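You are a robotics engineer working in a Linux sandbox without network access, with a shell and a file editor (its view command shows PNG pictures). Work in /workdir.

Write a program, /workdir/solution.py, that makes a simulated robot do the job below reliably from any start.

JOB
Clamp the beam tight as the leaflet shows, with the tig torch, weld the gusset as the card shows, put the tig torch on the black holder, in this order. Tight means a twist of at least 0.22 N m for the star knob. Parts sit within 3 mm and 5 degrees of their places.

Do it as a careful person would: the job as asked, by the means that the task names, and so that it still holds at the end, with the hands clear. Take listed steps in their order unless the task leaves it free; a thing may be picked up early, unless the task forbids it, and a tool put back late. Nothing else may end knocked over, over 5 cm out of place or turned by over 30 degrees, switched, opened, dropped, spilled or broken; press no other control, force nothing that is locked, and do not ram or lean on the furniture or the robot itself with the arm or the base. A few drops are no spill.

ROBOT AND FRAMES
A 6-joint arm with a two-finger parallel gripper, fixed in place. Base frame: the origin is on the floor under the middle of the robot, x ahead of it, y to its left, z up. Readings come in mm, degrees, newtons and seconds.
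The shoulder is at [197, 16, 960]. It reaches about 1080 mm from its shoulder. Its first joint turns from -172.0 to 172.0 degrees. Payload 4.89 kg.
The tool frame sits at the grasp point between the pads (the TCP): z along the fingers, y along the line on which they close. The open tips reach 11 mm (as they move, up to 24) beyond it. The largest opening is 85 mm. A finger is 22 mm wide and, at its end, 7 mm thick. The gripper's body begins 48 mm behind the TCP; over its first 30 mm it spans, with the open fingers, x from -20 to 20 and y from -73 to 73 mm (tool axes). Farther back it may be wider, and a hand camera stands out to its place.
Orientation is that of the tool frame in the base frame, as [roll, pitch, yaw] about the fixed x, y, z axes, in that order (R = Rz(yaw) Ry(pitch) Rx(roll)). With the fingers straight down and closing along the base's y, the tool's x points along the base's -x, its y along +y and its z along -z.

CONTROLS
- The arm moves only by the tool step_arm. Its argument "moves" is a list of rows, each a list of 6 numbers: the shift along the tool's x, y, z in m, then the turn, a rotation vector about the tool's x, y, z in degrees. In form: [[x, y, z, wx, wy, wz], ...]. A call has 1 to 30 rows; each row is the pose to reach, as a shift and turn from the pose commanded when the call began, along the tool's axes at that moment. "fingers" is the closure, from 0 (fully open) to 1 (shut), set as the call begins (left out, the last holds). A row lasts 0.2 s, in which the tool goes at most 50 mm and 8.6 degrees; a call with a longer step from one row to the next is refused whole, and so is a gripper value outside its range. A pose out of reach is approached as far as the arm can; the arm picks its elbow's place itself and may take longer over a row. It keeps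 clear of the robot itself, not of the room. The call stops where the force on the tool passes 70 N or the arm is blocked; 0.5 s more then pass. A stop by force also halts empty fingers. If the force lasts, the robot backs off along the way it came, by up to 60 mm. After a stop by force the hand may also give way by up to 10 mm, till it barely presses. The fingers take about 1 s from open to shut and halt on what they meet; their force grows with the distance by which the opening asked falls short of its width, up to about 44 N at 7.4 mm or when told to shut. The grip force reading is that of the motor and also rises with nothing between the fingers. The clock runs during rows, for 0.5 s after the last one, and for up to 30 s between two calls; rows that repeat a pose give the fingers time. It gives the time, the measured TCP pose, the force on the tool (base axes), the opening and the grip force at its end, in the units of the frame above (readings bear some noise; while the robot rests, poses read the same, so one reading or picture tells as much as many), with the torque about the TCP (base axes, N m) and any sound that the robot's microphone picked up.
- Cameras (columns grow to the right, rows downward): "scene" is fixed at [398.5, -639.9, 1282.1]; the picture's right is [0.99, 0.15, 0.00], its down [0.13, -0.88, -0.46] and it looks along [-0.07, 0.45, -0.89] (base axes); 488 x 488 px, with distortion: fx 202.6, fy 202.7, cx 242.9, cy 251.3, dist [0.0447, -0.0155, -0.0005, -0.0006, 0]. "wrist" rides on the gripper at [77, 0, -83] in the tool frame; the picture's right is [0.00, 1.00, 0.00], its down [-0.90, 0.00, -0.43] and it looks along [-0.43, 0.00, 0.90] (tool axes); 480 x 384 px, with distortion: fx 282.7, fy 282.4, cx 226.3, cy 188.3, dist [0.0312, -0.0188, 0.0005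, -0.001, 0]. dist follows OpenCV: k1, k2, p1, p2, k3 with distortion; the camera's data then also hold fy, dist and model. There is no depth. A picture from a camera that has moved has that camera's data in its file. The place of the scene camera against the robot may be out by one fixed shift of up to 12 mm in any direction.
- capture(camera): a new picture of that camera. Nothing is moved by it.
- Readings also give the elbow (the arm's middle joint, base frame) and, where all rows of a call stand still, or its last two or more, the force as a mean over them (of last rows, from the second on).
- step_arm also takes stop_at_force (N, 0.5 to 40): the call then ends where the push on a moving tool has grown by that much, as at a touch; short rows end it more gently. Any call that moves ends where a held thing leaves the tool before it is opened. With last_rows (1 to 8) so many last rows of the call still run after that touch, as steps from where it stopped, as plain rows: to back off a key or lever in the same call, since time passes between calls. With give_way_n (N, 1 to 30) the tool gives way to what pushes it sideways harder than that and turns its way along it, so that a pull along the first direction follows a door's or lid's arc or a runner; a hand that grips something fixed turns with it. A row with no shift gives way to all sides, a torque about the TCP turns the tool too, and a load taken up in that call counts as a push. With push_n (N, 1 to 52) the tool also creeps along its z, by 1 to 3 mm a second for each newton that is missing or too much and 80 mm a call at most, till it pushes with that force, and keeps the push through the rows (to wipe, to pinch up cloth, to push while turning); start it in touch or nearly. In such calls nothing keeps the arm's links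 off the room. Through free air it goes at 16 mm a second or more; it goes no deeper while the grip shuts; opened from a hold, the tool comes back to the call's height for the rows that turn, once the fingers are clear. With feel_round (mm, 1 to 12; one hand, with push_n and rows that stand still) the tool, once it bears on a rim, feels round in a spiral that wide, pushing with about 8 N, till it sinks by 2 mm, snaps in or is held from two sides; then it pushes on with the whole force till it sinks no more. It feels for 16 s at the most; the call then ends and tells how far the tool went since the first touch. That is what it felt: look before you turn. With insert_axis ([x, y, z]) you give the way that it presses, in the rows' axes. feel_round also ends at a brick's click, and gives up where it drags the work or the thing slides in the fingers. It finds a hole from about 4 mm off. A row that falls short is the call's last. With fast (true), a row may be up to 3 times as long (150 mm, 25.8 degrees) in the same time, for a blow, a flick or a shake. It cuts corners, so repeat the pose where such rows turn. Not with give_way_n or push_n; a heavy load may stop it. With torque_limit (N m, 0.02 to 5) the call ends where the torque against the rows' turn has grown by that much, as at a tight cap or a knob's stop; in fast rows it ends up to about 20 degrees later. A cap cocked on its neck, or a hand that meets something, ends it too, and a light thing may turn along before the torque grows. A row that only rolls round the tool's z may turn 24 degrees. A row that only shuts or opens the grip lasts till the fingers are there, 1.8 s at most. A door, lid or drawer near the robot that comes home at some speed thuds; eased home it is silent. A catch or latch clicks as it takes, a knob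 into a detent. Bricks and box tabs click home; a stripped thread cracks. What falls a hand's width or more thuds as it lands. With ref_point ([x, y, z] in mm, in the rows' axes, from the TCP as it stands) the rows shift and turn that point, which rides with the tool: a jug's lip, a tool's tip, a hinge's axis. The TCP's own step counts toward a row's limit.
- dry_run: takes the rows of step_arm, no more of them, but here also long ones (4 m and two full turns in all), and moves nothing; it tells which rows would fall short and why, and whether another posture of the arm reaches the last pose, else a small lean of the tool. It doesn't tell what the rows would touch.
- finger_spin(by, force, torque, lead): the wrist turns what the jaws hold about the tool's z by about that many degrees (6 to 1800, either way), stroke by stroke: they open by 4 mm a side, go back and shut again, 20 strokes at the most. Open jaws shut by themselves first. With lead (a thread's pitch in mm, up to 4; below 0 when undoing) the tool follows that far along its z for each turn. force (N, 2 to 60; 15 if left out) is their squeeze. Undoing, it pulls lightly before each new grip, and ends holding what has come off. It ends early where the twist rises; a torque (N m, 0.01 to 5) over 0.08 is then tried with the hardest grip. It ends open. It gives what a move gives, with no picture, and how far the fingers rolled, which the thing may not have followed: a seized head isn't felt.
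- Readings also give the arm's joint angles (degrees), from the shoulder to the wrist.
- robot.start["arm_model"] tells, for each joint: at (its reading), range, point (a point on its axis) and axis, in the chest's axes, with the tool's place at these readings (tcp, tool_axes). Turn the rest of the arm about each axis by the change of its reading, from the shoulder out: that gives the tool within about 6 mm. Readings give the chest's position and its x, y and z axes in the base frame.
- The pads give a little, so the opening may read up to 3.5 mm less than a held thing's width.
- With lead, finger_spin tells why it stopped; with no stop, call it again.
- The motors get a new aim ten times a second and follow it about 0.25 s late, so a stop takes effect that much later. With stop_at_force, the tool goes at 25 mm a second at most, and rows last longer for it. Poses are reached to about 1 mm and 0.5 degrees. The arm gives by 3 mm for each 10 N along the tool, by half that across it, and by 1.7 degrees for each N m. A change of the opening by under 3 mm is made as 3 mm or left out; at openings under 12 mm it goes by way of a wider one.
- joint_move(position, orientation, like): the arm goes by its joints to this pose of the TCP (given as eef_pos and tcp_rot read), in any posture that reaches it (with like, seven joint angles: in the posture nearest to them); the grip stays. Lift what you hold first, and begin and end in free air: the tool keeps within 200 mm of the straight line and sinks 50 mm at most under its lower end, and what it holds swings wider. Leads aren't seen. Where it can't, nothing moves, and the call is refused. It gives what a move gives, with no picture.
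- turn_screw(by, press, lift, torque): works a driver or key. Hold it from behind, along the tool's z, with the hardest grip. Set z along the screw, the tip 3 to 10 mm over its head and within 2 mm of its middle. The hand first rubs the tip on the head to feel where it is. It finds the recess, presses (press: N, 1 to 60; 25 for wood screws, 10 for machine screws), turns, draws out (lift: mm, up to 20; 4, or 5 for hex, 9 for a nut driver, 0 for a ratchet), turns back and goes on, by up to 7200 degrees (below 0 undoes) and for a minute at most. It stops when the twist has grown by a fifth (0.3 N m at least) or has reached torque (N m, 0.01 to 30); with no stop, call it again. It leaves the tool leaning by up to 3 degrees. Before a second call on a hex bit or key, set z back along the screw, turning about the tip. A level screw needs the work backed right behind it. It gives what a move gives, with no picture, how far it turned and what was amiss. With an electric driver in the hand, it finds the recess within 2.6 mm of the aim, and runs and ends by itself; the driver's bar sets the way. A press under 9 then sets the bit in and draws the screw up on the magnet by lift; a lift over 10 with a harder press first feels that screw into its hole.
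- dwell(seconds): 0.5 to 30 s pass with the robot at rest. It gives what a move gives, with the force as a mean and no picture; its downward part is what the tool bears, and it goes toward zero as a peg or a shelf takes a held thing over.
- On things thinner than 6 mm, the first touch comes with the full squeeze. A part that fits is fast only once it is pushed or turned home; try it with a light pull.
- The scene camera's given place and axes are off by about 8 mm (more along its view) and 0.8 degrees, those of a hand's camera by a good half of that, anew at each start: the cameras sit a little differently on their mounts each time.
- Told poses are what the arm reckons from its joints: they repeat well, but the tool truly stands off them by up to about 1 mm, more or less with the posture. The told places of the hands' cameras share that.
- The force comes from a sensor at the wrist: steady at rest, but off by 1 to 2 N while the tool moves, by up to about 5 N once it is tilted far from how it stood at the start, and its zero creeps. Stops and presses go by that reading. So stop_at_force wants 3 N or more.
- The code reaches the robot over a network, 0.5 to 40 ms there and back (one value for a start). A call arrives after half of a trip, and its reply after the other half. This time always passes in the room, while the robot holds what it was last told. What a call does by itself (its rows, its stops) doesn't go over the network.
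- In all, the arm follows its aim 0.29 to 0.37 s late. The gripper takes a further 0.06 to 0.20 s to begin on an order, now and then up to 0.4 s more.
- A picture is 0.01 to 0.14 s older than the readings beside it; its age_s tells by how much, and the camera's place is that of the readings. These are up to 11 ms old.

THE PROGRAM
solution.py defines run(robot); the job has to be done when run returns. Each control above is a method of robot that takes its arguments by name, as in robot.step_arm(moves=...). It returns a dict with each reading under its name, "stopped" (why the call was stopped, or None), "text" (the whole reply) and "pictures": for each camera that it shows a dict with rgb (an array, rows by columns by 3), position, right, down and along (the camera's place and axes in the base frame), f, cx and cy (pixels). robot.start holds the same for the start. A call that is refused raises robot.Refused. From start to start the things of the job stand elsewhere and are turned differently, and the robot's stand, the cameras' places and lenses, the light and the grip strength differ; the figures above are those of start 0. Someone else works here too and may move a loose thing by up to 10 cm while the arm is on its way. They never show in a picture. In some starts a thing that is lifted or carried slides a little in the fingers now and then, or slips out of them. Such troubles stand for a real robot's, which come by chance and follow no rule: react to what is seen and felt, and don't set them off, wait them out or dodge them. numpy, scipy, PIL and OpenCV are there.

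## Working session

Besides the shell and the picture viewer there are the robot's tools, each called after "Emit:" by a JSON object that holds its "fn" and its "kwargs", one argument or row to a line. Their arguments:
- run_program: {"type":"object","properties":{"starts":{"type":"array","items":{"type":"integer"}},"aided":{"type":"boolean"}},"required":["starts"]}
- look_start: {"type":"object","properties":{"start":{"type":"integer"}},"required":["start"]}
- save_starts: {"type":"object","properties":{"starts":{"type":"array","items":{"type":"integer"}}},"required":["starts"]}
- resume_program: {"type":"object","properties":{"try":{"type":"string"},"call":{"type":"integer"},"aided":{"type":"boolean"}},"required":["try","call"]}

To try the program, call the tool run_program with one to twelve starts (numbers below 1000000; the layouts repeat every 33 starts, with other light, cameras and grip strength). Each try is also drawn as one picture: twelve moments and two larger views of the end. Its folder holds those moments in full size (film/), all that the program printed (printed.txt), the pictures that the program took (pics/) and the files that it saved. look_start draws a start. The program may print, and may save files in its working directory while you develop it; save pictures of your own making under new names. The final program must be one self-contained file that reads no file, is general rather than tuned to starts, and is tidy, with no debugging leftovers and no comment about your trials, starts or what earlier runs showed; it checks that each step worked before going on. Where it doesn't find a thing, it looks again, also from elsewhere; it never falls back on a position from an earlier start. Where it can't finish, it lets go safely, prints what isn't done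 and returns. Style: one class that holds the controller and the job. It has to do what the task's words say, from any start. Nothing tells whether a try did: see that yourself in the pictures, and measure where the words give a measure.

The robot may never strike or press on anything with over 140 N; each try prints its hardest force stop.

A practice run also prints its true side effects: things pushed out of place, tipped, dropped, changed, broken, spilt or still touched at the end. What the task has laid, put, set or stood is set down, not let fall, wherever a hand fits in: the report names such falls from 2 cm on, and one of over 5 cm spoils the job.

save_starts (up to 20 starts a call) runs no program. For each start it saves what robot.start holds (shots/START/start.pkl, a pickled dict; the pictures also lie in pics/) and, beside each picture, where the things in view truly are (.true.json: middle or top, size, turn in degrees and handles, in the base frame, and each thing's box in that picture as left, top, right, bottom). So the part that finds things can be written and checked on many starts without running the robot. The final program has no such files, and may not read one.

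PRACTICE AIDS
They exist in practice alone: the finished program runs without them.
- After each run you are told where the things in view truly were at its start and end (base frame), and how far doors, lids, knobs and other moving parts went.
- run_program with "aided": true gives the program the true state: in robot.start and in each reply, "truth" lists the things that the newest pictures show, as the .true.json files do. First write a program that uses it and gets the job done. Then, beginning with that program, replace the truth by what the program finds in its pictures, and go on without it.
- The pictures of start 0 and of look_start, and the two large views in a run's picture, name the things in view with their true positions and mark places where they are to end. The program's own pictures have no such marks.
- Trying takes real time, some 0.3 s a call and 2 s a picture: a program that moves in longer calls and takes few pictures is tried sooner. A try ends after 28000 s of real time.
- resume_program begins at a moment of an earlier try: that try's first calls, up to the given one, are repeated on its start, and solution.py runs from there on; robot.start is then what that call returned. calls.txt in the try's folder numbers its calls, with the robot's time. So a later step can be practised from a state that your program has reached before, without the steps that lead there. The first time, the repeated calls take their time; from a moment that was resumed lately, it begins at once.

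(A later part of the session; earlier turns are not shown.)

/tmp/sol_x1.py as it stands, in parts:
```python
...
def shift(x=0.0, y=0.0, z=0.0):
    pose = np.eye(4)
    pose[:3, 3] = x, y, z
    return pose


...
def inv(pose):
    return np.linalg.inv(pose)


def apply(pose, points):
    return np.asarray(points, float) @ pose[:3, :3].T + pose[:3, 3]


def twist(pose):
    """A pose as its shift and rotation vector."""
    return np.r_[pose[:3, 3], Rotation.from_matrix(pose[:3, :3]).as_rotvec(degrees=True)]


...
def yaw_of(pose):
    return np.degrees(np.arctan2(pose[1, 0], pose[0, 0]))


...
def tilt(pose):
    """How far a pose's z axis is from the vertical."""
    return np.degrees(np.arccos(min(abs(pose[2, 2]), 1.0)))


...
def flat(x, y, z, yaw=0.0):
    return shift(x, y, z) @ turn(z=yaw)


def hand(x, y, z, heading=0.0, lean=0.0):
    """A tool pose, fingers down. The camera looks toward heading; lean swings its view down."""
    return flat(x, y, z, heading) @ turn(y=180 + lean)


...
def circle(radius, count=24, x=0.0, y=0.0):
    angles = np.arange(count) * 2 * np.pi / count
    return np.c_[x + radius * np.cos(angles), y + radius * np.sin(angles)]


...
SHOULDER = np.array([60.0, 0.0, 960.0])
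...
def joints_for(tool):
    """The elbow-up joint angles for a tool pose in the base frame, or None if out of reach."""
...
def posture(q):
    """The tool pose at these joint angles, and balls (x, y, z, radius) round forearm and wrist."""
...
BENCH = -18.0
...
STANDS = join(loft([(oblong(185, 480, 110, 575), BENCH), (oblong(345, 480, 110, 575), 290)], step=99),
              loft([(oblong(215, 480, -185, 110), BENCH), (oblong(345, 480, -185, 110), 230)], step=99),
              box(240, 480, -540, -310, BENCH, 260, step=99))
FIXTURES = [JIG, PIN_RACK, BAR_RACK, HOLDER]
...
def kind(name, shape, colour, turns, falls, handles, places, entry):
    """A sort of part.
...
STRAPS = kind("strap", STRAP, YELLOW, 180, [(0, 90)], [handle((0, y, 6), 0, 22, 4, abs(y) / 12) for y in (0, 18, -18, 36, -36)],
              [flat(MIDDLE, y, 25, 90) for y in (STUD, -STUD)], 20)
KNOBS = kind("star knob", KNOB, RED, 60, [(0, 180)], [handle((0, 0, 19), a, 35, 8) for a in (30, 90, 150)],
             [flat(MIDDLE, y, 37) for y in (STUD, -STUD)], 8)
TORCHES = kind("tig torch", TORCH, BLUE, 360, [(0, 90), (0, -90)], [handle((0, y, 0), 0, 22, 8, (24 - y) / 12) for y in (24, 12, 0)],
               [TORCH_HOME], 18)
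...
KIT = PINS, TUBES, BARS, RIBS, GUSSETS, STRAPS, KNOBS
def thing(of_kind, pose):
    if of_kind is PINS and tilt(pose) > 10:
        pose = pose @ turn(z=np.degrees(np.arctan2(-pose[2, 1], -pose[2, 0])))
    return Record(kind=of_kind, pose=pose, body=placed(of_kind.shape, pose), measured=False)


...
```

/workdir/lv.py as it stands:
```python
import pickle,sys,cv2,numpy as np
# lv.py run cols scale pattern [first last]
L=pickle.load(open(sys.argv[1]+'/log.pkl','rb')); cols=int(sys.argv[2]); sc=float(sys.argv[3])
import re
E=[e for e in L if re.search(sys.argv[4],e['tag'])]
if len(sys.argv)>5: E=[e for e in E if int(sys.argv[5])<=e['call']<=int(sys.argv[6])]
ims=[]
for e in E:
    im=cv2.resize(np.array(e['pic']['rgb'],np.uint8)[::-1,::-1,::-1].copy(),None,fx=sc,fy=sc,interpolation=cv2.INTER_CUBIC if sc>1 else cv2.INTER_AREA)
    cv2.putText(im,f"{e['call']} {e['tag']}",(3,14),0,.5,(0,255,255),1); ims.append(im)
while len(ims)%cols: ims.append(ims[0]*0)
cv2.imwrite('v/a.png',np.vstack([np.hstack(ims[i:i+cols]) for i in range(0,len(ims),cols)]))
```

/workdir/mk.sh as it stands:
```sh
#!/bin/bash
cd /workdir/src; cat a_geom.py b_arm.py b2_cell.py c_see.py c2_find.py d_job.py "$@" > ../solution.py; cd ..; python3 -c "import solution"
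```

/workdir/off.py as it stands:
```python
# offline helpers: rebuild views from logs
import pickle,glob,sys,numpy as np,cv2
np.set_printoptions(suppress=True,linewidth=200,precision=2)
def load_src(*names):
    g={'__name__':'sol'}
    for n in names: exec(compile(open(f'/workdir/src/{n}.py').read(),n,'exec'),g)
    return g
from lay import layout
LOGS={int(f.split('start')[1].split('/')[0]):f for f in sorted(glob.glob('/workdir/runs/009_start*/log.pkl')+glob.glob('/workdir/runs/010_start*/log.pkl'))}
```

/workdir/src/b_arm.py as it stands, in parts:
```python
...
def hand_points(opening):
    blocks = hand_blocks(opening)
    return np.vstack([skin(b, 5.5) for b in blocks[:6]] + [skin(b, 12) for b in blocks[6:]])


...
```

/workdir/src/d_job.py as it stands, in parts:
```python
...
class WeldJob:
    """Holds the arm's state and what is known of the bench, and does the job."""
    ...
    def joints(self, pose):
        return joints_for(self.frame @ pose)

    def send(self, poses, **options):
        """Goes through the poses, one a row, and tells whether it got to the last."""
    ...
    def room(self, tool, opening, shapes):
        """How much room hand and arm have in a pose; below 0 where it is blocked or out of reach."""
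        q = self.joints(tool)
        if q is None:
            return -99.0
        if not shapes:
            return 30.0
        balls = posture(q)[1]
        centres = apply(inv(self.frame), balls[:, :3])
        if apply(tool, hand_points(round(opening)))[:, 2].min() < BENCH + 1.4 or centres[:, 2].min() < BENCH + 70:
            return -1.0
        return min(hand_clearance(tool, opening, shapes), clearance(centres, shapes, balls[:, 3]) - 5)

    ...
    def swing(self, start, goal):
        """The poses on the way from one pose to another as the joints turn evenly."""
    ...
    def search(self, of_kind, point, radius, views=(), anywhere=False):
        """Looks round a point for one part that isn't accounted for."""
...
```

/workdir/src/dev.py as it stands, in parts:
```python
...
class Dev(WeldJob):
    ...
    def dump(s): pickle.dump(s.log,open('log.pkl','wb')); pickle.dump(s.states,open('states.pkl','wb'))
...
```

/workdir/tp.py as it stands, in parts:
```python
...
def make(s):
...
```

```bash
cd /workdir && cat > sq.sh <<'E'
#!/bin/bash
sed -e 's/  */ /g; s/\[ /[/g; s/-0\. /0 /g; s/ 0\. / 0 /g; s/array(//g; s/wrist_force[^|]*| //; s/reply step_arm//' | cut -c1-${1:-200}
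E
chmod +x sq.sh; grep -m1 "out of reach" runs/019_start31/dev.txt; grep -E "^\[(34[5-9]|35[0-4]) " runs/019_start1/dev.txt | ./sq.sh 260; grep -v '^\[[0-9 t=]*\]  \.' runs/019_start31/dev.txt | tail -22 | ./sq.sh; cat src/b_arm.py
```

```text
[248 t=478]    reply step_arm eef_pos: [411.0, -396.8, 784.7] | tcp_rot: [179.8, -50.0, -48.4] | wrist_force: [-0.4, -0.5, -0.2] | width: 30.4 | out of reach, approached as far as the arm can: row 4 (row 4: the arm would meet the robot's body; short by 5.0 mm and 0.0 degrees)
[346 t=581] felt at [-0.1 -0.3 11.3] F [0.1 -1.1 0.2] T [11. 6. 1.]
[346 t=581] lower True [-0.2 -0.5 7.3 -0.3 0.3 -0.2]
[347 t=581]  eef_pos: [759.9, -303.7, 835.4] | tcp_rot: [180.0, -0.6, -60.2] | mean force: [0.34, -1.39, 7.19] | width: 35.2 | the tool went since the first touch: [-0.2, 0.1, -0.1] | stopped in row 3: it sank and bears again, or is held from two sides; the co
[348 t=585] reply finger_spin eef_pos: [761.4, -304.6, 831.9] | tcp_rot: [179.5, -0.2, -0.4] | mean force: [-0.85, 0.7, -0.46] | width: 52.0 | fingers rolled: 1020.0 | strokes: 6
[350 t=646] reply finger_spin eef_pos: [760.5, -303.9, 831.5] | tcp_rot: [179.1, 0.4, -0.1] | mean force: [0.74, 0.12, -0.65] | width: 52.0 | fingers rolled: 900.0 | strokes: 6
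[352 t=713] reply finger_spin eef_pos: [760.4, -304.3, 832.3] | tcp_rot: [179.8, 0.2, 142.5] | mean force: [0.59, 0.05, -0.52] | width: 52.0 | fingers rolled: 202.0 | strokes: 4 | stopped: the twist at the wrist rose to the torque asked for
[352 t=750] TIGHT True h 4.0
[376 t=816]  eef_pos: [411.6, -396.5, 785.1] | tcp_rot: [179.9, -50.0, -48.6] | width: 30.4 | out of reach, approached as far as the arm can: row 4 (row 4: the arm would meet the robot's body; short b
[376 t=818] felt at [0. 0.2 19.5] F [-0.4 0.7 0.2] T [-16. -8. -15.]
[386 t=839] locate pin [-187.7 258.2 -10. 176.4 90. ] -> close [[-188.1, 257.9, -10. , 171.8, 90. ])] d[0 -0.1 -0.1 -0.1 0 0.1] sup 0.26 col 0.61 seen 259
[386 t=839] take False 85.1
[386 t=839] plan pin [-188.1 257.9 -10. 171.8 90. ] c7.0 lean 50/40 skew 0 open 30/24 8s
[390 t=859] hover pin d[0. -1. 0 -2.2 0 0. ] sup 0.37 col 0.65 seen 69
[392 t=860]  eef_pos: [413.3, -394.9, 787.6] | tcp_rot: [179.8, -49.8, -53.1] | width: 30.4 | out of reach, approached as far as the arm can: row 3 (row 3: the arm would meet the robot's body; short b
[392 t=862] felt at [0.2 -0.5 22. ] F [0 0.3 0.2] T [-13. -5. -10.]
[402 t=883] locate pin [-188.1 257.9 -10. 171.8 90. ] -> close [[-187.8, 258.1, -10. , 176.2, 90. ])] d[1.4 0.4 -1.8 -0.3 0 0.1] sup 0.26 col 0.69 seen 260
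[402 t=883] take False 85.1
[402 t=883] plan pin [-187.8 258.1 -10. 176.2 90. ] c7.0 lean 50/40 skew 0 open 30/24 7s
[406 t=902] hover pin d[0. -0.8 0.1 2.2 0 0 ] sup 0.43 col 0.62 seen 69
[408 t=903]  eef_pos: [411.3, -396.2, 785.5] | tcp_rot: [179.6, -50.1, -48.5] | width: 30.4 | out of reach, approached as far as the arm can: row 4 (row 4: the arm would meet the robot's body; short b
[408 t=904] felt at [-0.3 0.1 19.9] F [-0.2 0.1 0.3] T [-8. -7. -7.]
[418 t=925] locate pin [-187.8 258.1 -10. 176.2 90. ] -> close [[-187.7, 258.2, -10. , 176.1, 90. ])] d[0.5 1.6 -0.3 2.6 0 -1.5] sup 0.26 col 0.65 seen 259
[418 t=925] take False 85.1
[418 t=925] plan pin [-187.7 258.2 -10. 176.1 90. ] c7.0 lean 50/40 skew 0 open 30/24 7s
[422 t=945] hover pin d[0. -0.2 -0.2 -0.6 0 0. ] sup 0.42 col 0.82 seen 69
[424 t=946]  eef_pos: [411.4, -396.4, 785.7] | tcp_rot: [-179.8, -49.9, -49.1] | width: 29.9 | out of reach, approached as far as the arm can: row 4 (row 4: the arm would meet the robot's body; short 
[424 t=947] felt at [-0.1 0 20.1] F [0.1 -0.4 -0.7] T [-4. -13. -3.]
[434 t=968] locate pin [-187.7 258.2 -10. 176.1 90. ] -> close [[-187.7, 258.2, -10. , 176.5, 90. ])] d[0 0 0 0 0 0.] sup 0.28 col 0.62 seen 256
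[434 t=968] take False 85.1


# ------------------------------------------------------------------------------------ the robot

SHOULDER = np.array([60.0, 0.0, 960.0])
UPPER_ARM, FOREARM, SIDE_STEP, WRIST_STEP, TOOL_LENGTH = 425.0, 392.0, 134.0, 100.0, 242.0
JOINT_LOW = np.array([-165.0, -90.0, 10.0, -60.0, 20.0, -171.0])
JOINT_HIGH = np.array([165.0, 108.0, 160.0, 265.0, 160.0, 171.0])
FULL_OPENING = 85.0
UP = np.array([0.0, 0.0, 1.0])


def joints_for(tool):
    """The elbow-up joint angles for a tool pose in the base frame, or None if out of reach."""
    x_axis, z_axis = tool[:3, 0], tool[:3, 2]
    wrist = tool[:3, 3] - TOOL_LENGTH * z_axis - SHOULDER
    radius = np.hypot(wrist[0], wrist[1])
    if radius < 2 * SIDE_STEP:
        return None
    pan = np.arctan2(wrist[1], wrist[0]) - np.arcsin(SIDE_STEP / radius)
    out, side = np.array([np.cos(pan), np.sin(pan), 0]), np.array([-np.sin(pan), np.cos(pan), 0])
    step = unit(np.cross(z_axis, side))
    inner = wrist - WRIST_STEP * step
    cosine = ((inner @ out) ** 2 + inner[2] ** 2 - UPPER_ARM ** 2 - FOREARM ** 2) / (2 * UPPER_ARM * FOREARM)
    if abs(cosine) > 1:
        return None
    elbow = np.arccos(cosine)
    lift = np.arctan2(inner @ out, inner[2]) - np.arctan2(FOREARM * np.sin(elbow), UPPER_ARM + FOREARM * cosine)
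    pitch = lift + elbow + np.arctan2(step[2], step @ out)
    roll = np.arctan2(-x_axis @ np.cross(z_axis, step), -x_axis @ step)
    q = np.degrees([pan, lift, elbow, pitch, np.arccos(z_axis @ side), roll])
    return q if np.all((q > JOINT_LOW) & (q < JOINT_HIGH)) else None


def posture(q):
    """The tool pose at these joint angles, and balls (x, y, z, radius) round forearm and wrist."""
    elbow = shift(*SHOULDER) @ turn(z=q[0]) @ turn(y=q[1]) @ shift(z=UPPER_ARM) @ turn(y=q[2])
    wrist = elbow @ shift(z=FOREARM) @ turn(y=-q[3]) @ shift(y=SIDE_STEP)
    flange = wrist @ shift(x=WRIST_STEP) @ turn(x=90 - q[4]) @ turn(y=180) @ turn(z=q[5])
    centres = np.vstack([apply(elbow, [(0, 7, z) for z in np.linspace(0, FOREARM, 8)]),
                         apply(wrist, [(0, -90, 0), (0, -45, 0), (-20, 0, 0), (50, 0, 0)]),
                         apply(flange, [(0, 0, -20), (0, 0, 30), (0, 0, 70)])])
    return flange @ shift(z=TOOL_LENGTH), np.c_[centres, np.full(len(centres), 56.0)]


def tip_depth(opening):
    """How far the fingertips reach beyond the TCP: they swing on links 57 mm long."""
    return np.sqrt(57.1 ** 2 - (opening / 2 - 5.2) ** 2) - 32.8


def hand_blocks(opening):
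    """The hand as boxes (x0, x1, y0, y1, z0, z1) in the tool frame, pads first."""
    y, tip = opening / 2, tip_depth(opening)
    finger = [(-11, 11, y, y + 7.5, tip - 38, tip),
              (-9, 9, y + 7.5, y + 10, tip - 38, tip - 4),
              (-9, 9, y + 10, y + 14, tip - 38, tip - 11),
              (-16, 16, y, y + 35, tip - 62, tip - 38)]
    fingers = [b for x0, x1, y0, y1, z0, z1 in finger
               for b in ((x0, x1, y0, y1, z0, z1), (x0, x1, -y1, -y0, z0, z1))]
    span = min(75, y + 58)
    return fingers + [(-20, 20, -span, span, -100, min(-45, tip - 56)), (-39, 39, -39, 39, -175, -104),
                      (-59, -30, -21, 21, -126, -86), (39, 63, -10, 10, -130, -104),
                      (61, 101, -22, 22, -120, -80)]


def skin(block, step):
    """Points all over the faces of a box."""
    axes = [np.linspace(lo, hi, max(2, int(np.ceil((hi - lo) / step)) + 1))
            for lo, hi in zip(block[::2], block[1::2])]
    points = np.stack(np.meshgrid(*axes), -1).reshape(-1, 3)
    return points[((points == block[::2]) | (points == block[1::2])).any(1)]


@lru_cache(maxsize=None)
def hand_points(opening):
    blocks = hand_blocks(opening)
    return np.vstack([skin(b, 5.5) for b in blocks[:6]] + [skin(b, 12) for b in blocks[6:]])


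def clearance(points, shapes, radius=0.0):
    """The least distance, up to 30 mm, from balls round these points to the shapes."""
    least = 30.0
    reach = np.max(radius) + least
    low, high = points.min(0) - reach, points.max(0) + reach
    radius = np.broadcast_to(radius, len(points))
    for shape in shapes:
        for planes, (lo, hi) in zip(shape.solids, shape.bounds):
            if (lo < high).all() and (hi > low).all():
                gap = np.maximum(lo - points, points - hi).max(1)
                near = gap - radius < least
                if near.any():
                    faces = (points[near] @ planes[:, :3].T - planes[:, 3]).max(1)
                    least = min(least, (np.maximum(faces, gap[near]) - radius[near]).min())
    return least


def hand_clearance(tool, opening, shapes):
    """The least distance from the hand to the shapes."""
    corners = apply(inv(tool), np.vstack([c for shape in shapes for c in shape.corners]))
    corners = corners[np.abs(corners).max(1) < 190]
    blocks = np.array(hand_blocks(opening))[:, None]
    poke = np.maximum(blocks[..., ::2] - corners, corners - blocks[..., 1::2]).max(2).min(initial=30)
    return min(poke, clearance(apply(tool, hand_points(round(opening))), shapes))
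```

```bash
cd /workdir && grep -v '^\[[0-9 t=]*\]  \.' runs/019_start22/dev.txt | tail -4 | ./sq.sh; cat tp.py
```

```text
[278 t=512] felt at [0.3 0 4.2] F [0.7 0.8 1. ] T [-11. 14. -1.]
[278 t=512] lower True [0. 0.3 0.2 -0.1 -0.1 0.1]
[281 t=515] sits strap d[-0.4 0.1 0 0. 0 0. ] sup 0.85 col 0.83 seen 102
[281 t=515] ===== strap [8.5 105. ]
from lg import *
import time,os
NAMES={'locating pin':(PINS,22.5,0),'short square tube':(TUBES,12.5,90),'flat bar':(BARS,12.5,90),'channel rib':(RIBS,12.5,0),'gusset':(GUSSETS,13,90),'clamp strap':(STRAPS,6,0),'star knob':(KNOBS,12.5,0)}
K={k.name:k for k in KIT}
def make(s):
    O,a,R,T=layout(s); F=flat(*O,758,np.degrees(a))
    j=WeldJob(Record(start=dict(eef_pos=[0,0,0],tcp_rot=[180,0,0]))); j.frame=F; j.aim=hand(0,0,150,0); j.fixed=FIXTURES+[STANDS]
    j.loose=[thing(TORCHES,TORCH_HOME)]
    f=[f'v/found{x}.pkl' for x in (s,s+33) if os.path.exists(f'v/found{x}.pkl')]
    if f: j.loose+=[thing(K[n],p) for n,p in pickle.load(open(f[0],'rb'))]
    else:
        for t in T:
            if t['name'] in NAMES:
                k,h,b=NAMES[t['name']]; p=apply(inv(F),t['centre']); th=thing(k,flat(*(p-[0,0,h]),t['yaw']-np.degrees(a)+b))
                if not any(np.linalg.norm(u.pose[:3,3]-th.pose[:3,3])<4 for u in j.loose): j.loose.append(th)
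    return j
def lean(t): return f'{tilt(t):.0f}'
def sim(s):
    j=make(s); o=[]; t0=time.time(); miss=[k.name for k in j.missing()]
    for k in KIT+(TORCHES,):
        for place in sorted(k.places,key=lambda p:-np.linalg.norm((j.frame@p)[:2,3]-SHOULDER[:2])):
            if not any(t.kind is k for t in j.loose): continue
            for _ in range(5):
                t1=time.time(); p=j.next_move(k,place)
                if p is None:
                    o.append(f'FAIL {k.name} {[middle_of(t).round() for t in j.loose if t.kind is k]}'); j.forget([t for t in j.loose if t.kind is k][0]); j.seated.append(thing(k,place)); break
                dt=time.time()-t1
                if p.grip is None:
                    o.append(f'PUSH {p.part.kind.name}{middle_of(p.part)[:2].round()} by {(p.place-p.part.pose)[:2,3].round()} l{lean(p.start)} {dt:.0f}s'); j.forget(p.part); j.loose.append(thing(p.part.kind,p.place)); continue
                try:
                    j.opening=85; j.route(shift(z=HOVER)@p.grip.tool); j.opening=p.grip.width
                    j.forget(p.part); j.load=Record(kind=p.part.kind,hold=p.grip.hold); j.aim=shift(z=32)@p.grip.tool
                    j.route(j.over(p.place,k.entry+12))
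                except RuntimeError as e: o.append('NOROUTE '+k.name)
                j.aim=shift(z=HOVER)@p.place@inv(p.grip.hold); j.load=None; j.forget(p.part)
                if p.parking or p.cost>1.5 or dt>5: o.append(f'{"PARK " if p.parking else ""}{p.part.kind.name}{middle_of(p.part)[:2].round()} c{p.cost:.1f} l{lean(p.grip.tool)}/{lean(j.aim)} sk{p.grip.skew} gap{(p.opening-p.grip.width)/2:.1f} {dt:.0f}s')
                (j.loose if p.parking else j.seated).append(thing(p.part.kind,p.place))
                if not p.parking: break
    print(s,f'{time.time()-t0:.0f}s',miss or '',' | '.join(o),flush=True)
if __name__=='__main__':
    for s in map(int,sys.argv[1:]): sim(s)
```

```bash
cd /workdir && grep -B8 -A3 -m1 "left the tool" runs/019_start31/dev.txt | grep -v '^\[[0-9 t=]*\]  \.' | ./sq.sh 230; cat > src/x2.py <<'E'

def run(robot):
    s=WeldJob(robot); rng=np.random.default_rng(1); out=[]
    q0=s.joints(s.aim); print(q0, robot.start['joint angles'])
    while len(out)<900:
        r=rng.uniform(360,640); z=rng.choice([750,770,800,850,950])+rng.uniform(0,20)
        tool=hand(*apply(flat(60,0,0,q0[0]+15),(r,0,z)),rng.uniform(-180,180),rng.uniform(-65,65))
        q=joints_for(tool)
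        if q is None or (q[2]<120 and 45<q[4]<135 and rng.random()<0.85): continue
        poses=[posture(p)[0] for p in np.linspace(q0,q,13)][1:]
        rows=[(twist(inv(s.aim)@p)*[.001,.001,.001,1,1,1]).tolist() for p in poses]
        try: t=robot.dry_run(moves=rows)['text']
        except robot.Refused as e: t='REFUSED '+str(e)
        out.append((q,t))
    import pickle; pickle.dump(out,open('dry.pkl','wb'))
    print(out[0][1][:300])
E
./mk.sh x2.py
```

```text
[24 t=40] cal [4.2 5.3 -3.2 -0.2 0.2 -0.2] [388.9 -743. 757.6 0 0. -45. ]
[66 t=90] survey missing [] [('pin', [-149.5, 136.7, -12.6, 173.4, 77.6]))] 117
[66 t=90] ===== pin [50.5 -130. ]
[66 t=90] plan pin [-223.4 297.3 -18. 7.6 0 ] c0.5 lean 0/0 skew 0 open 30/24 3s
[69 t=125] hover pin d[0 -0.2 0 0. 0 0 ] sup 0.60 col 0.75 seen 54
[73 t=130] grasped [-0.2 -0.3 -0.5 0.2 0.8 0 ] sup 0.58 w 16.1 true [-0.9 0 -0.9] tilt 0/0
[74 t=130]  eef_pos: [441.2, -375.1, 815.8] | tcp_rot: [180.0, 0.1, 172.7] | width: 0.0 | stopped in row 5: the held thing left the tool; the commanded pose is now the measured one
```

Emit:
{"fn": "run_program", "kwargs": {
  "starts": [31],
  "aided": true
}}

```text
start 31: the program ran to its end; ended at 32 s after 900 calls; force stops 0; side effects: none; picture: runs/020_start31/film.png
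truly, at the start (base frame, mm): locating pin middle [713.0, -361.0, 762.0], turned -124.0 degrees; locating pin middle [783.0, -518.0, 762.0], turned -160.0 degrees; locating pin middle [600.0, -330.0, 762.0], turned 55.0 degrees; locating pin middle [644.0, -419.0, 762.0], turned -84.0 degrees; locating pin middle [366.0, -524.0, 748.0], turned 42.0 degrees; locating pin middle [442.0, -375.0, 762.0], turned -13.0 degrees; short square tube middle [280.0, -568.0, 752.0], turned -130.0 degrees; flat bar middle [228.0, -762.0, 752.0], turned 39.0 degrees; channel rib middle [528.0, -330.0, 752.0], turned 107.0 degrees; channel rib middle [710.0, -427.0, 752.0], turned -136.0 degrees; gusset middle [492.0, -477.0, 753.0], turned -116.0 degrees; clamp strap middle [280.0, -1003.0, 746.0], turned -51.0 degrees; clamp strap middle [125.0, -998.0, 746.0], turned -164.0 degrees; star knob middle [140.0, -725.0, 752.0], turned 143.0 degrees; star knob middle [183.0, -921.0, 752.0], turned 19.0 degrees; tig torch middle [69.0, -843.0, 805.0], turned -135.0 degrees
truly, at the end (base frame, mm): locating pin middle [713.0, -361.0, 762.0], turned -124.0 degrees; locating pin middle [783.0, -518.0, 762.0], turned -160.0 degrees; locating pin middle [600.0, -330.0, 762.0], turned 55.0 degrees; locating pin middle [644.0, -419.0, 762.0], turned -84.0 degrees; locating pin middle [366.0, -524.0, 748.0], turned 42.0 degrees; locating pin middle [442.0, -375.0, 762.0], turned -13.0 degrees; short square tube middle [280.0, -568.0, 752.0], turned -130.0 degrees; flat bar middle [228.0, -762.0, 752.0], turned 39.0 degrees; channel rib middle [528.0, -330.0, 752.0], turned 107.0 degrees; channel rib middle [710.0, -427.0, 752.0], turned -136.0 degrees; gusset middle [492.0, -477.0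, 753.0], turned -116.0 degrees; clamp strap middle [280.0, -1003.0, 746.0], turned -51.0 degrees; clamp strap middle [125.0, -998.0, 746.0], turned -164.0 degrees; star knob middle [140.0, -725.0, 752.0], turned 143.0 degrees; star knob middle [183.0, -921.0, 752.0], turned 19.0 degrees; tig torch middle [69.0, -843.0, 805.0], turned -135.0 degrees
[-115.98619981   42.64376791   44.14846318   86.70234111   90.04381545
 -115.98616544] [-116.0, 42.6, 0.0, 44.2, 86.8, 90.1, -116.0]
would fall short: row 2, 3, 4, 5, 6, 7, 8, 9, 10, 11, 12 (row 2: the arm would meet the robot's body; short by 26.0 mm and 20.0 degrees; no clear posture reaches the last pose from here; it does with the tool turned by [2.0, 15.0, -1.0] degrees about the base axes)
```

```bash
cd /workdir && cat > tb.py <<'E'
from lg import *
import re,collections
np.set_printoptions(suppress=True,precision=0,linewidth=200)
D=pickle.load(open('runs/020_start31/dry.pkl','rb'))
print(collections.Counter(re.sub(r'[-\d.]+,? ?','',t)[:170] for q,t in D).most_common(8))
q0=np.array([-115.986,42.64,44.15,86.7,90.04,-115.99])
rows=[]
for q,t in D:
    m=re.search(r'row (\d+): ([^;]*)',t); k=int(m.group(1)) if m else 13
    for i,p in enumerate(np.linspace(q0,q,13)):
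        if 1<=i<=k: rows.append(np.r_[p,i==k,m and 'body' in m.group(2) or 0])
R=np.array(rows,float); print(len(R),R[:,6].sum())
bad=R[R[:,6]>0]; print(bad[:12])
pickle.dump(R,open('v/dry.pkl','wb'))
E
python3 tb.py
```

```text
[("would fall short: row (row : the arm would meet the robot's body; short by mm and degrees; no clear posture reaches the last pose from here; it does with the tool turned ", 493), ('every row is in reach', 174), ("would fall short: row (row : the arm would meet the robot's body; short by mm and degrees; no clear posture reaches the last pose from here)", 115), ("would fall short: row (row : the arm would meet the robot's body; short by mm and degrees; another posture of the arm reaches the last pose)", 99), ('would fall short: row (row : joint at its end (is at the shoulder); short by mm and degrees; another posture of the arm reaches the last pose)', 13), ('would fall short: row (row : joint at its end (is at the shoulder); short by mm and degrees; no clear posture reaches the last pose from here; it does with the tool turne', 6)]
4024 726.0
[[-116.   40.   58.   98.   90.  -70.    1.    1.]
 [-116.   39.   51.   89.   90. -100.    1.    1.]
 [-119.   40.   51.   87.   87. -119.    1.    1.]
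 [-116.   38.   59.  106.   89.  -97.    1.    1.]
 [ -97.   27.  111.  132.  135.   99.    1.    1.]
 [-118.   41.   51.   90.   86. -117.    1.    1.]
 [-116.   41.   59.  102.   89.  -70.    1.    1.]
 [-117.   37.   53.   92.   88. -109.    1.    1.]
 [-116.   39.   57.   96.   89. -108.    1.    1.]
 [-116.   38.   52.   93.   89. -107.    1.    1.]
 [-118.   40.   51.   89.   88. -102.    1.    1.]
 [-101.   10.  111.  112.  125.   87.    1.    0.]]
```

```bash
cd /workdir && cat > tb.py <<'E'
from lg import *
import re,collections
np.set_printoptions(suppress=True,precision=0,linewidth=200)
D=pickle.load(open('runs/020_start31/dry.pkl','rb'))
for q,t in D[:14]:
    print(q,posture(q)[0][:3,3],t[17:125])
print(collections.Counter(int((re.search(r'row (\d+): ',t) or [0,13])[1]) for q,t in D))
E
python3 tb.py
```

```text
[-118.   24.  128.  157.   88.  162.] [ -34. -487.  769.]  row 2, 3, 4, 5, 6, 7, 8, 9, 10, 11, 12 (row 2: the arm would meet the robot's body; short by 26.0 mm and 20
[-120.   -4.  122.  118.   88.   71.] [ -23. -430.  953.]  row 1, 2, 3, 4, 5, 6, 7, 8, 9, 10, 11, 12 (row 1: the arm would meet the robot's body; short by 12.0 mm and
[-149.   11.  131.   95.   54. -151.] [ -11. -364.  861.]  row 1, 2, 3, 4, 5, 6, 7, 8, 9, 10, 11, 12 (row 1: the arm would meet the robot's body; short by 30.0 mm and
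[-116.   16.  135.  205.   86.   -3.] [ -51. -570.  966.]  row 2, 3, 4, 5, 6, 7, 8, 9, 10, 11, 12 (row 2: the arm would meet the robot's body; short by 18.0 mm and 12
[-97.  27. 111. 132. 135.  99.] [ -43. -529.  866.]  row 12 (row 12: the arm would meet the robot's body; short by 20.0 mm and 226.0 degrees; another posture of
[-142.   23.  130.  127.   44. -125.] [ -30. -462.  805.]  row 1, 2, 3, 4, 5, 6, 7, 8, 9, 10, 11, 12 (row 1: the arm would meet the robot's body; short by 22.0 mm and
[-119.   31.  131.  181.   83.  161.] [ -42. -527.  758.]  row 2, 3, 4, 5, 6, 7, 8, 9, 10, 11, 12 (row 2: the arm would meet the robot's body; short by 17.0 mm and 11
[-132.  -22.  146.  150.   70.  -35.] [ -19. -407.  970.]  row 1, 2, 3, 4, 5, 6, 7, 8, 9, 10, 11, 12 (row 1: the arm would meet the robot's body; short by 17.0 mm and
[-119.   20.  122.  144.   84.  -70.] [ -40. -515.  815.]  row 2, 3, 4, 5, 6, 7, 8, 9, 10, 11, 12 (row 2: the arm would meet the robot's body; short by 27.0 mm and 5.
[-122.   -8.  140.  159.   83.  -13.] [ -28. -454.  952.]  row 1, 2, 3, 4, 5, 6, 7, 8, 9, 10, 11, 12 (row 1: the arm would meet the robot's body; short by 8.0 mm and 
[-135.   12.  124.  113.   61.   50.] [ -25. -440.  862.]  row 1, 2, 3, 4, 5, 6, 7, 8, 9, 10, 11, 12 (row 1: the arm would meet the robot's body; short by 16.0 mm and
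[-101.   48.  124.  217.  125. -150.] [ -51. -571.  785.] each
[-99.   7. 117. 114. 128. 105.] [ -25. -438.  958.]  row 11, 12 (row 11: joint 6 at its end (1 is at the shoulder); short by 11.0 mm and 105.0 degrees; another 
[-104.   19.  143.  164.  118.   85.] [  -9. -358.  780.]  row 12 (row 12: the arm would meet the robot's body; short by 47.0 mm and 299.0 degrees; another posture of
Counter({1: 436, 13: 174, 2: 155, 11: 39, 12: 27, 3: 23, 10: 15, 8: 11, 9: 9, 4: 7, 5: 3, 6: 1})
```

```bash
cd /workdir && cat > src/x2.py <<'E'

def run(robot):
    s=WeldJob(robot); rng=np.random.default_rng(1); out=[]
    s.send(s.swing(s.aim,hand(620,0,1000,0))[1:]); q0=s.joints(s.aim); print(q0)
    while len(out)<1100:
        r=rng.uniform(380,700); z=rng.choice([750,770,800,850,950])+rng.uniform(0,20)
        tool=hand(*apply(flat(60,0,0,rng.uniform(-95,80)),(r,0,z)),rng.uniform(-180,180),rng.uniform(-65,65))
        q=joints_for(tool)
        if q is None or (q[2]<120 and 45<q[4]<135 and rng.random()<0.8): continue
        poses=[posture(p)[0] for p in np.linspace(q0,q,17)][1:]
        rows=[]
        for p in poses:
            rows.append((twist(inv(s.aim)@p)*[.001,.001,.001,1,1,1]).tolist())
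        try: t=robot.dry_run(moves=rows)['text']
        except robot.Refused as e: t='REFUSED '+str(e)
        out.append((q0,q,t))
    import pickle; pickle.dump(out,open('dry.pkl','wb'))
E
./mk.sh x2.py
```

```text
(no output)
```

Emit:
{"fn": "run_program", "kwargs": {
  "starts": [9],
  "aided": true
}}

```text
start 9: the program ran to its end; ended at 21 s after 1101 calls; force stops 0; side effects: none; picture: runs/021_start9/film.png
truly, at the start (base frame, mm): locating pin middle [804.0, 477.0, 762.0], turned 162.0 degrees; locating pin middle [618.0, 221.0, 762.0], turned -121.0 degrees; locating pin middle [749.0, 419.0, 762.0], turned -177.0 degrees; locating pin middle [564.0, 259.0, 762.0], turned 32.0 degrees; locating pin middle [611.0, 121.0, 762.0], turned 32.0 degrees; locating pin middle [855.0, 110.0, 762.0], turned 140.0 degrees; short square tube middle [517.0, 18.0, 752.0], turned -88.0 degrees; flat bar middle [575.0, 20.0, 756.0], turned -90.0 degrees; channel rib middle [678.0, 477.0, 752.0], turned -95.0 degrees; channel rib middle [784.0, 224.0, 752.0], turned 176.0 degrees; gusset middle [540.0, 348.0, 753.0], turned 87.0 degrees; clamp strap middle [848.0, -79.0, 746.0], turned -120.0 degrees; clamp strap middle [715.0, -310.0, 746.0], turned 137.0 degrees; star knob middle [838.0, -252.0, 752.0], turned 107.0 degrees; star knob middle [604.0, -186.0, 752.0], turned -11.0 degrees; tig torch middle [545.0, -297.0, 805.0], turned -90.0 degrees
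truly, at the end (base frame, mm): locating pin middle [804.0, 477.0, 762.0], turned 162.0 degrees; locating pin middle [618.0, 221.0, 762.0], turned -121.0 degrees; locating pin middle [749.0, 419.0, 762.0], turned -177.0 degrees; locating pin middle [564.0, 259.0, 762.0], turned 32.0 degrees; locating pin middle [611.0, 121.0, 762.0], turned 32.0 degrees; locating pin middle [855.0, 110.0, 762.0], turned 140.0 degrees; short square tube middle [517.0, 18.0, 752.0], turned -88.0 degrees; flat bar middle [575.0, 20.0, 756.0], turned -90.0 degrees; channel rib middle [678.0, 477.0, 752.0], turned -95.0 degrees; channel rib middle [784.0, 224.0, 752.0], turned 176.0 degrees; gusset middle [540.0, 348.0, 753.0], turned 87.0 degrees; clamp strap middle [848.0, -79.0, 746.0], turned -120.0 degrees; clamp strap middle [715.0, -310.0, 746.0], turned 137.0 degrees; star knob middle [838.0, -252.0, 752.0], turned 107.0 degrees; star knob middle [604.0, -186.0, 752.0], turned -11.0 degrees; tig torch middle [545.0, -297.0, 805.0], turned -90.0 degrees
[-13.90805478  10.32138084 100.00704683 110.30439119  89.90293173
 -13.90807514]
```

```bash
cd /workdir && cat > tb.py <<'E'
from lg import *
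import re,collections
np.set_printoptions(suppress=True,precision=0,linewidth=200)
D=pickle.load(open('runs/021_start9/dry.pkl','rb'))
print(collections.Counter((re.search(r'row (\d+): ([^;]*)',t) or [0,0,t[:30]])[2] for _,q,t in D))
rows=[]
for q0,q,t in D:
    m=re.search(r'row (\d+): ([^;]*); short by ([\d.]+) mm and ([\d.]+)',t); k=int(m.group(1)) if m else 17
    for i,p in enumerate(np.linspace(q0,q,17)):
        if 1<=i<=k and not (i==k and (float(m.group(4))>40 or 'body' not in m.group(2))): rows.append(np.r_[p,i==k])
R=np.array(rows,float); print(len(R),R[:,6].sum())
pickle.dump(R,open('v/dry.pkl','wb'))
bad=R[R[:,6]>0]; print(bad[:10])
im=np.full((400,1600,3),255,np.uint8)
F=[]
for r in R:
    T,b=posture(r[:6]); c=b[:,:3]-SHOULDER; F.append([np.hypot(*c[7,:2]),c[7,2],np.hypot(*c[-2,:2])])
F=np.array(F)
for k,(a,b) in enumerate(((R[:,2],R[:,1]),(R[:,2],R[:,3]),(R[:,4],R[:,0]),(F[:,0],F[:,1]))):
    print(k,a.min(),a.max(),b.min(),b.max())
    for flag,col in((0,(200,160,120)),(1,(0,0,255))):
        for x,y in zip(a[R[:,6]==flag],b[R[:,6]==flag]): cv2.circle(im,(int(k*400+10+380*(x-a.min())/np.ptp(a)),int(390-380*(y-b.min())/np.ptp(b))),1+flag,col,-1)
cv2.imwrite('v/a.png',im)
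E
python3 tb.py
```

```text
Counter({'every row is in reach': 954, 'joint 6 at its end (1 is at the shoulder)': 107, "the arm would meet the robot's body": 39})
17243 39.0
[[  -6.   45.  103.  175.  151.   60.    1.]
 [-114.   36.  100.  121.   52. -113.    1.]
 [ -70.   55.  137.  241.   63.  -18.    1.]
 [-112.  -12.  140.  105.   39. -113.    1.]
 [-111.   19.   95.   82.   74. -147.    1.]
 [ -54.   37.  107.  146.  150.   87.    1.]
 [-114.   41.  141.  202.   46.  -63.    1.]
 [  54.   47.   96.  168.  147. -119.    1.]
 [-112.   19.  149.  144.   47. -123.    1.]
 [-115.   21.  135.  138.   53. -100.    1.]]
0 26.414608558677887 157.65011593134562 -21.816796909561315 74.21488904125032
1 26.414608558677887 157.65011593134562 38.97010597525689 260.54921077303874
2 26.007423676734703 153.32401984087838 -126.00302242348296 87.19594426795798
3 160.88464465299188 792.0417805935924 -177.11024609637502 290.03759965072436
```

View /workdir/v/a.png

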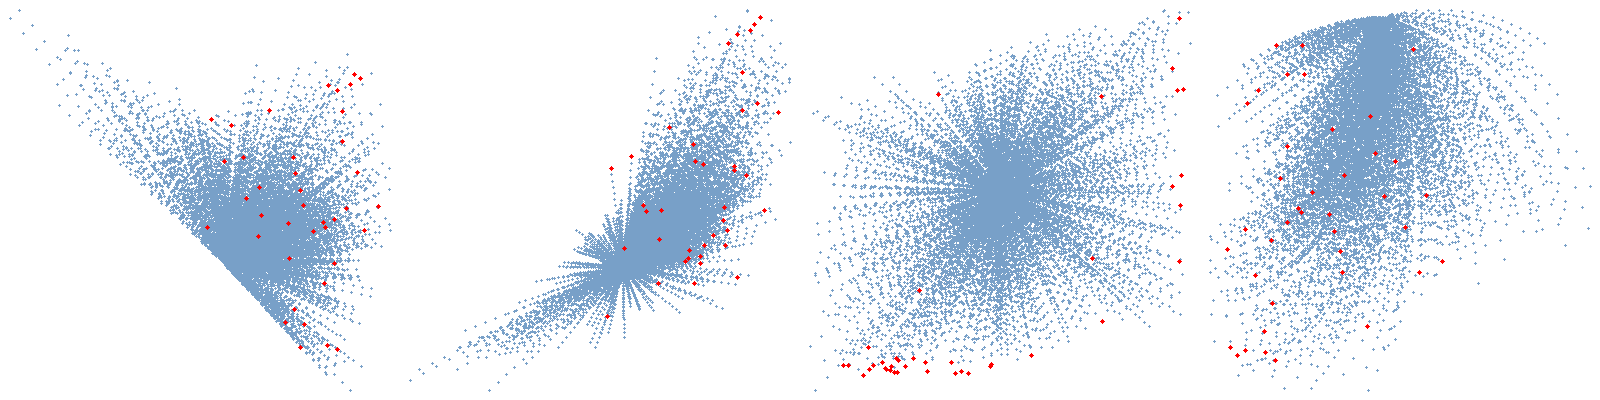

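```bash
cd /workdir && cat > tb.py <<'E'
from lg import *
np.set_printoptions(suppress=True,precision=0,linewidth=200)
R=pickle.load(open('v/dry.pkl','rb'))
bad=R[(R[:,6]>0)&(R[:,0]>-105)]; print(bad[np.argsort(bad[:,4])][:,:6])
print('pan',R[(R[:,6]>0)&(R[:,0]<=-105)][:,0], R[R[:,6]==0][:,0].min())
p=shift(411,-396.8,784.7); p[:3,:3]=Rotation.from_euler('xyz',[179.8,-50,-48.4],degrees=True).as_matrix(); print(joints_for(p))
ok=R[R[:,6]==0]; print(ok[ok[:,3]>225][:,:6][::3])
E
python3 tb.py
```

```text
[[-102.   49.  141.  224.   45.  -40.]
 [ -70.   55.  137.  241.   63.  -18.]
 [  40.   58.  145.  252.   69.  -16.]
 [ -52.   55.  144.  248.  121. -148.]
 [  39.   57.  147.  256.  124.   24.]
 [ -88.   54.  139.  246.  124.   23.]
 [ -12.   10.  139.  169.  147. -108.]
 [  54.   47.   96.  168.  147. -119.]
 [  42.   22.  113.  144.  149. -100.]
 [  82.   33.  125.  172.  150.   68.]
 [ -54.   37.  107.  146.  150.   87.]
 [ -23.   27.  108.  143.  150.   80.]
 [  -6.   45.  103.  175.  151.   60.]
 [  42.   49.  116.  192.  151.   59.]]
pan [-114. -112. -111. -114. -112. -115. -113. -110. -116. -112. -116. -113. -109. -112. -107. -117. -116. -108. -118. -117. -113. -110. -108. -114. -116.] -126.00302242348296
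[-71.  46. 142. 236.  73. 165.]
[[ -30.   52.  125.  232.   71.  156.]
 [  76.   46.  144.  227.  125.   37.]
 [  37.   58.  130.  248.   80.   -6.]
 [  -6.   52.  145.  236.  106.   14.]
 [  29.   38.  134.  227.  110.   14.]
 [ -50.   52.  141.  239.  119. -139.]
 [  14.   59.  136.  249.  122. -159.]
 [ -83.   51.  137.  238.  122.   21.]
 [ -22.   50.  135.  231.   56.  133.]
 [  10.   53.  138.  228.  145. -132.]
 [  -1.   47.  142.  231.  103. -157.]
 [ -28.   56.  138.  242.  115. -143.]
 [-107.   32.  156.  229.   50.  -37.]
 [   3.   58.  142.  245.   40.  -37.]
 [ -51.   56.  124.  236.  112.   11.]
 [  32.   51.  141.  238.  119.   19.]
 [  38.   57.  136.  236.  141. -140.]
 [  43.   60.  112.  232.  116.   14.]
 [  13.   53.  129.  233.   71.  -15.]
 [ -33.   50.  145.  243.  131.   31.]
 [  -4.   45.  145.  233.   99. -171.]
 [  23.   50.  132.  227.   77.  145.]
 [  -0.   45.  155.  227.   38.  -57.]
 [ -22.   18.  153.  230.  114.   13.]
 [ -39.   53.  137.  231.  133. -129.]
 [  53.   44.  124.  227.  122.   18.]
 [  24.   46.  148.  231.  115. -144.]
 [  54.   54.  138.  241.   92.   -1.]
 [  -5.   37.  149.  229.  104. -156.]]
```

```bash
cd /workdir && python3 - <<'E'
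def edit(p,pairs):
    s=open(p).read()
    for a,b in pairs:
        assert s.count(a)==1,(a,s.count(a)); s=s.replace(a,b)
    open(p,'w').write(s)
edit('src/b_arm.py',[("JOINT_HIGH = np.array([165.0, 108.0, 160.0, 265.0, 160.0, 171.0])","JOINT_HIGH = np.array([165.0, 108.0, 160.0, 218.0, 143.0, 171.0])\nLEAST_PAN = -105.0")])
edit('src/d_job.py',[("""        balls = posture(q)[1]
        centres = apply(inv(self.frame), balls[:, :3])
        if apply(tool, hand_points(round(opening)))[:, 2].min() < BENCH + 1.4 or centres[:, 2].min() < BENCH + 70:
""","""        balls = posture(q)[1]
        centres, lowest = apply(inv(self.frame), balls[:, :3]), apply(tool, hand_points(round(opening)))[:, 2].min()
        if q[0] < LEAST_PAN or lowest < BENCH + 1.4 or centres[:, 2].min() < BENCH + 70:
""")])
E
cat > ed.py <<'E'
def edit(p,*pairs):
    s=open(p).read()
    for pr in pairs:
        if len(pr)==2:
            a,b=pr; assert s.count(a)==1,(a,s.count(a)); s=s.replace(a,b)
        else:
            a,b,n=pr; assert s.count(a)==1,(a,s.count(a)); i=s.index(a); j=s.index(b,i); s=s[:i]+n+s[j:]
    open(p,'w').write(s)
E
cat > st.py <<'E'
from lg import *
import time
np.set_printoptions(suppress=True,precision=1,linewidth=200)
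KINDS={k.name:k for k in KIT+(TORCHES,)}
def pz(p): return np.r_[p[:3,3],yaw_of(p),tilt(p)]
def job(run,call=None):
    S=pickle.load(open(f'runs/{run}/states.pkl','rb')); d=S[call or max(S)]
    s=WeldJob(Record(start=dict(eef_pos=[0,0,0],tcp_rot=[180,0,0])))
    for k in('frame','aim','opening','mounts','correction','grey'): setattr(s,k,d[k])
    s.loose,s.seated=([thing(KINDS[n],p) for n,p in d[k]] for k in('loose','seated')); s.margin=4; s.fixed=FIXTURES+[STANDS]
    return s
E
cat > tb.py <<'E'
from st import *
s=job('019_start22')
for t in s.loose: print(t.kind.name,pz(t.pose))
j=__import__('tp').make(22)
for t in j.loose:
    if t.kind in(STRAPS,KNOBS): print(t.kind.name,pz(t.pose))
E
python3 tb.py; python3 tp.py 22; python3 - <<'E'
import cv2
im=cv2.imread('/workdir/runs/019_start22/film.png'); print(im.shape)
E
python3 lv.py runs/019_start22 3 1 "survey" 40 48
```

```text
tig torch [-156.5 -312.    60.     0.     0. ]
strap [-102.6 -266.1  -18.   176.6    0. ]
star knob [  27.2 -348.4  -18.    49.2    0. ]
star knob [ -45.5 -260.1  -18.    26.7    0. ]
strap [  97.7 -317.2  -18.   -25.     0. ]
strap [-103.3 -267.2  -18.    -3.     0. ]
star knob [ -46.3 -261.2  -18.5   27.     0. ]
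star knob [  26.7 -349.2  -18.5  -71.     0. ]
22 83s  PARK strap[  98. -317.] c2.9 l20/20 sk15 gap10.3 34s | PUSH strap[-103. -267.] by [ 3. 60.] l0 32s | strap[-100. -207.] c6.0 l30/30 sk0 gap2.5 4s
(1000, 1280, 3)
```

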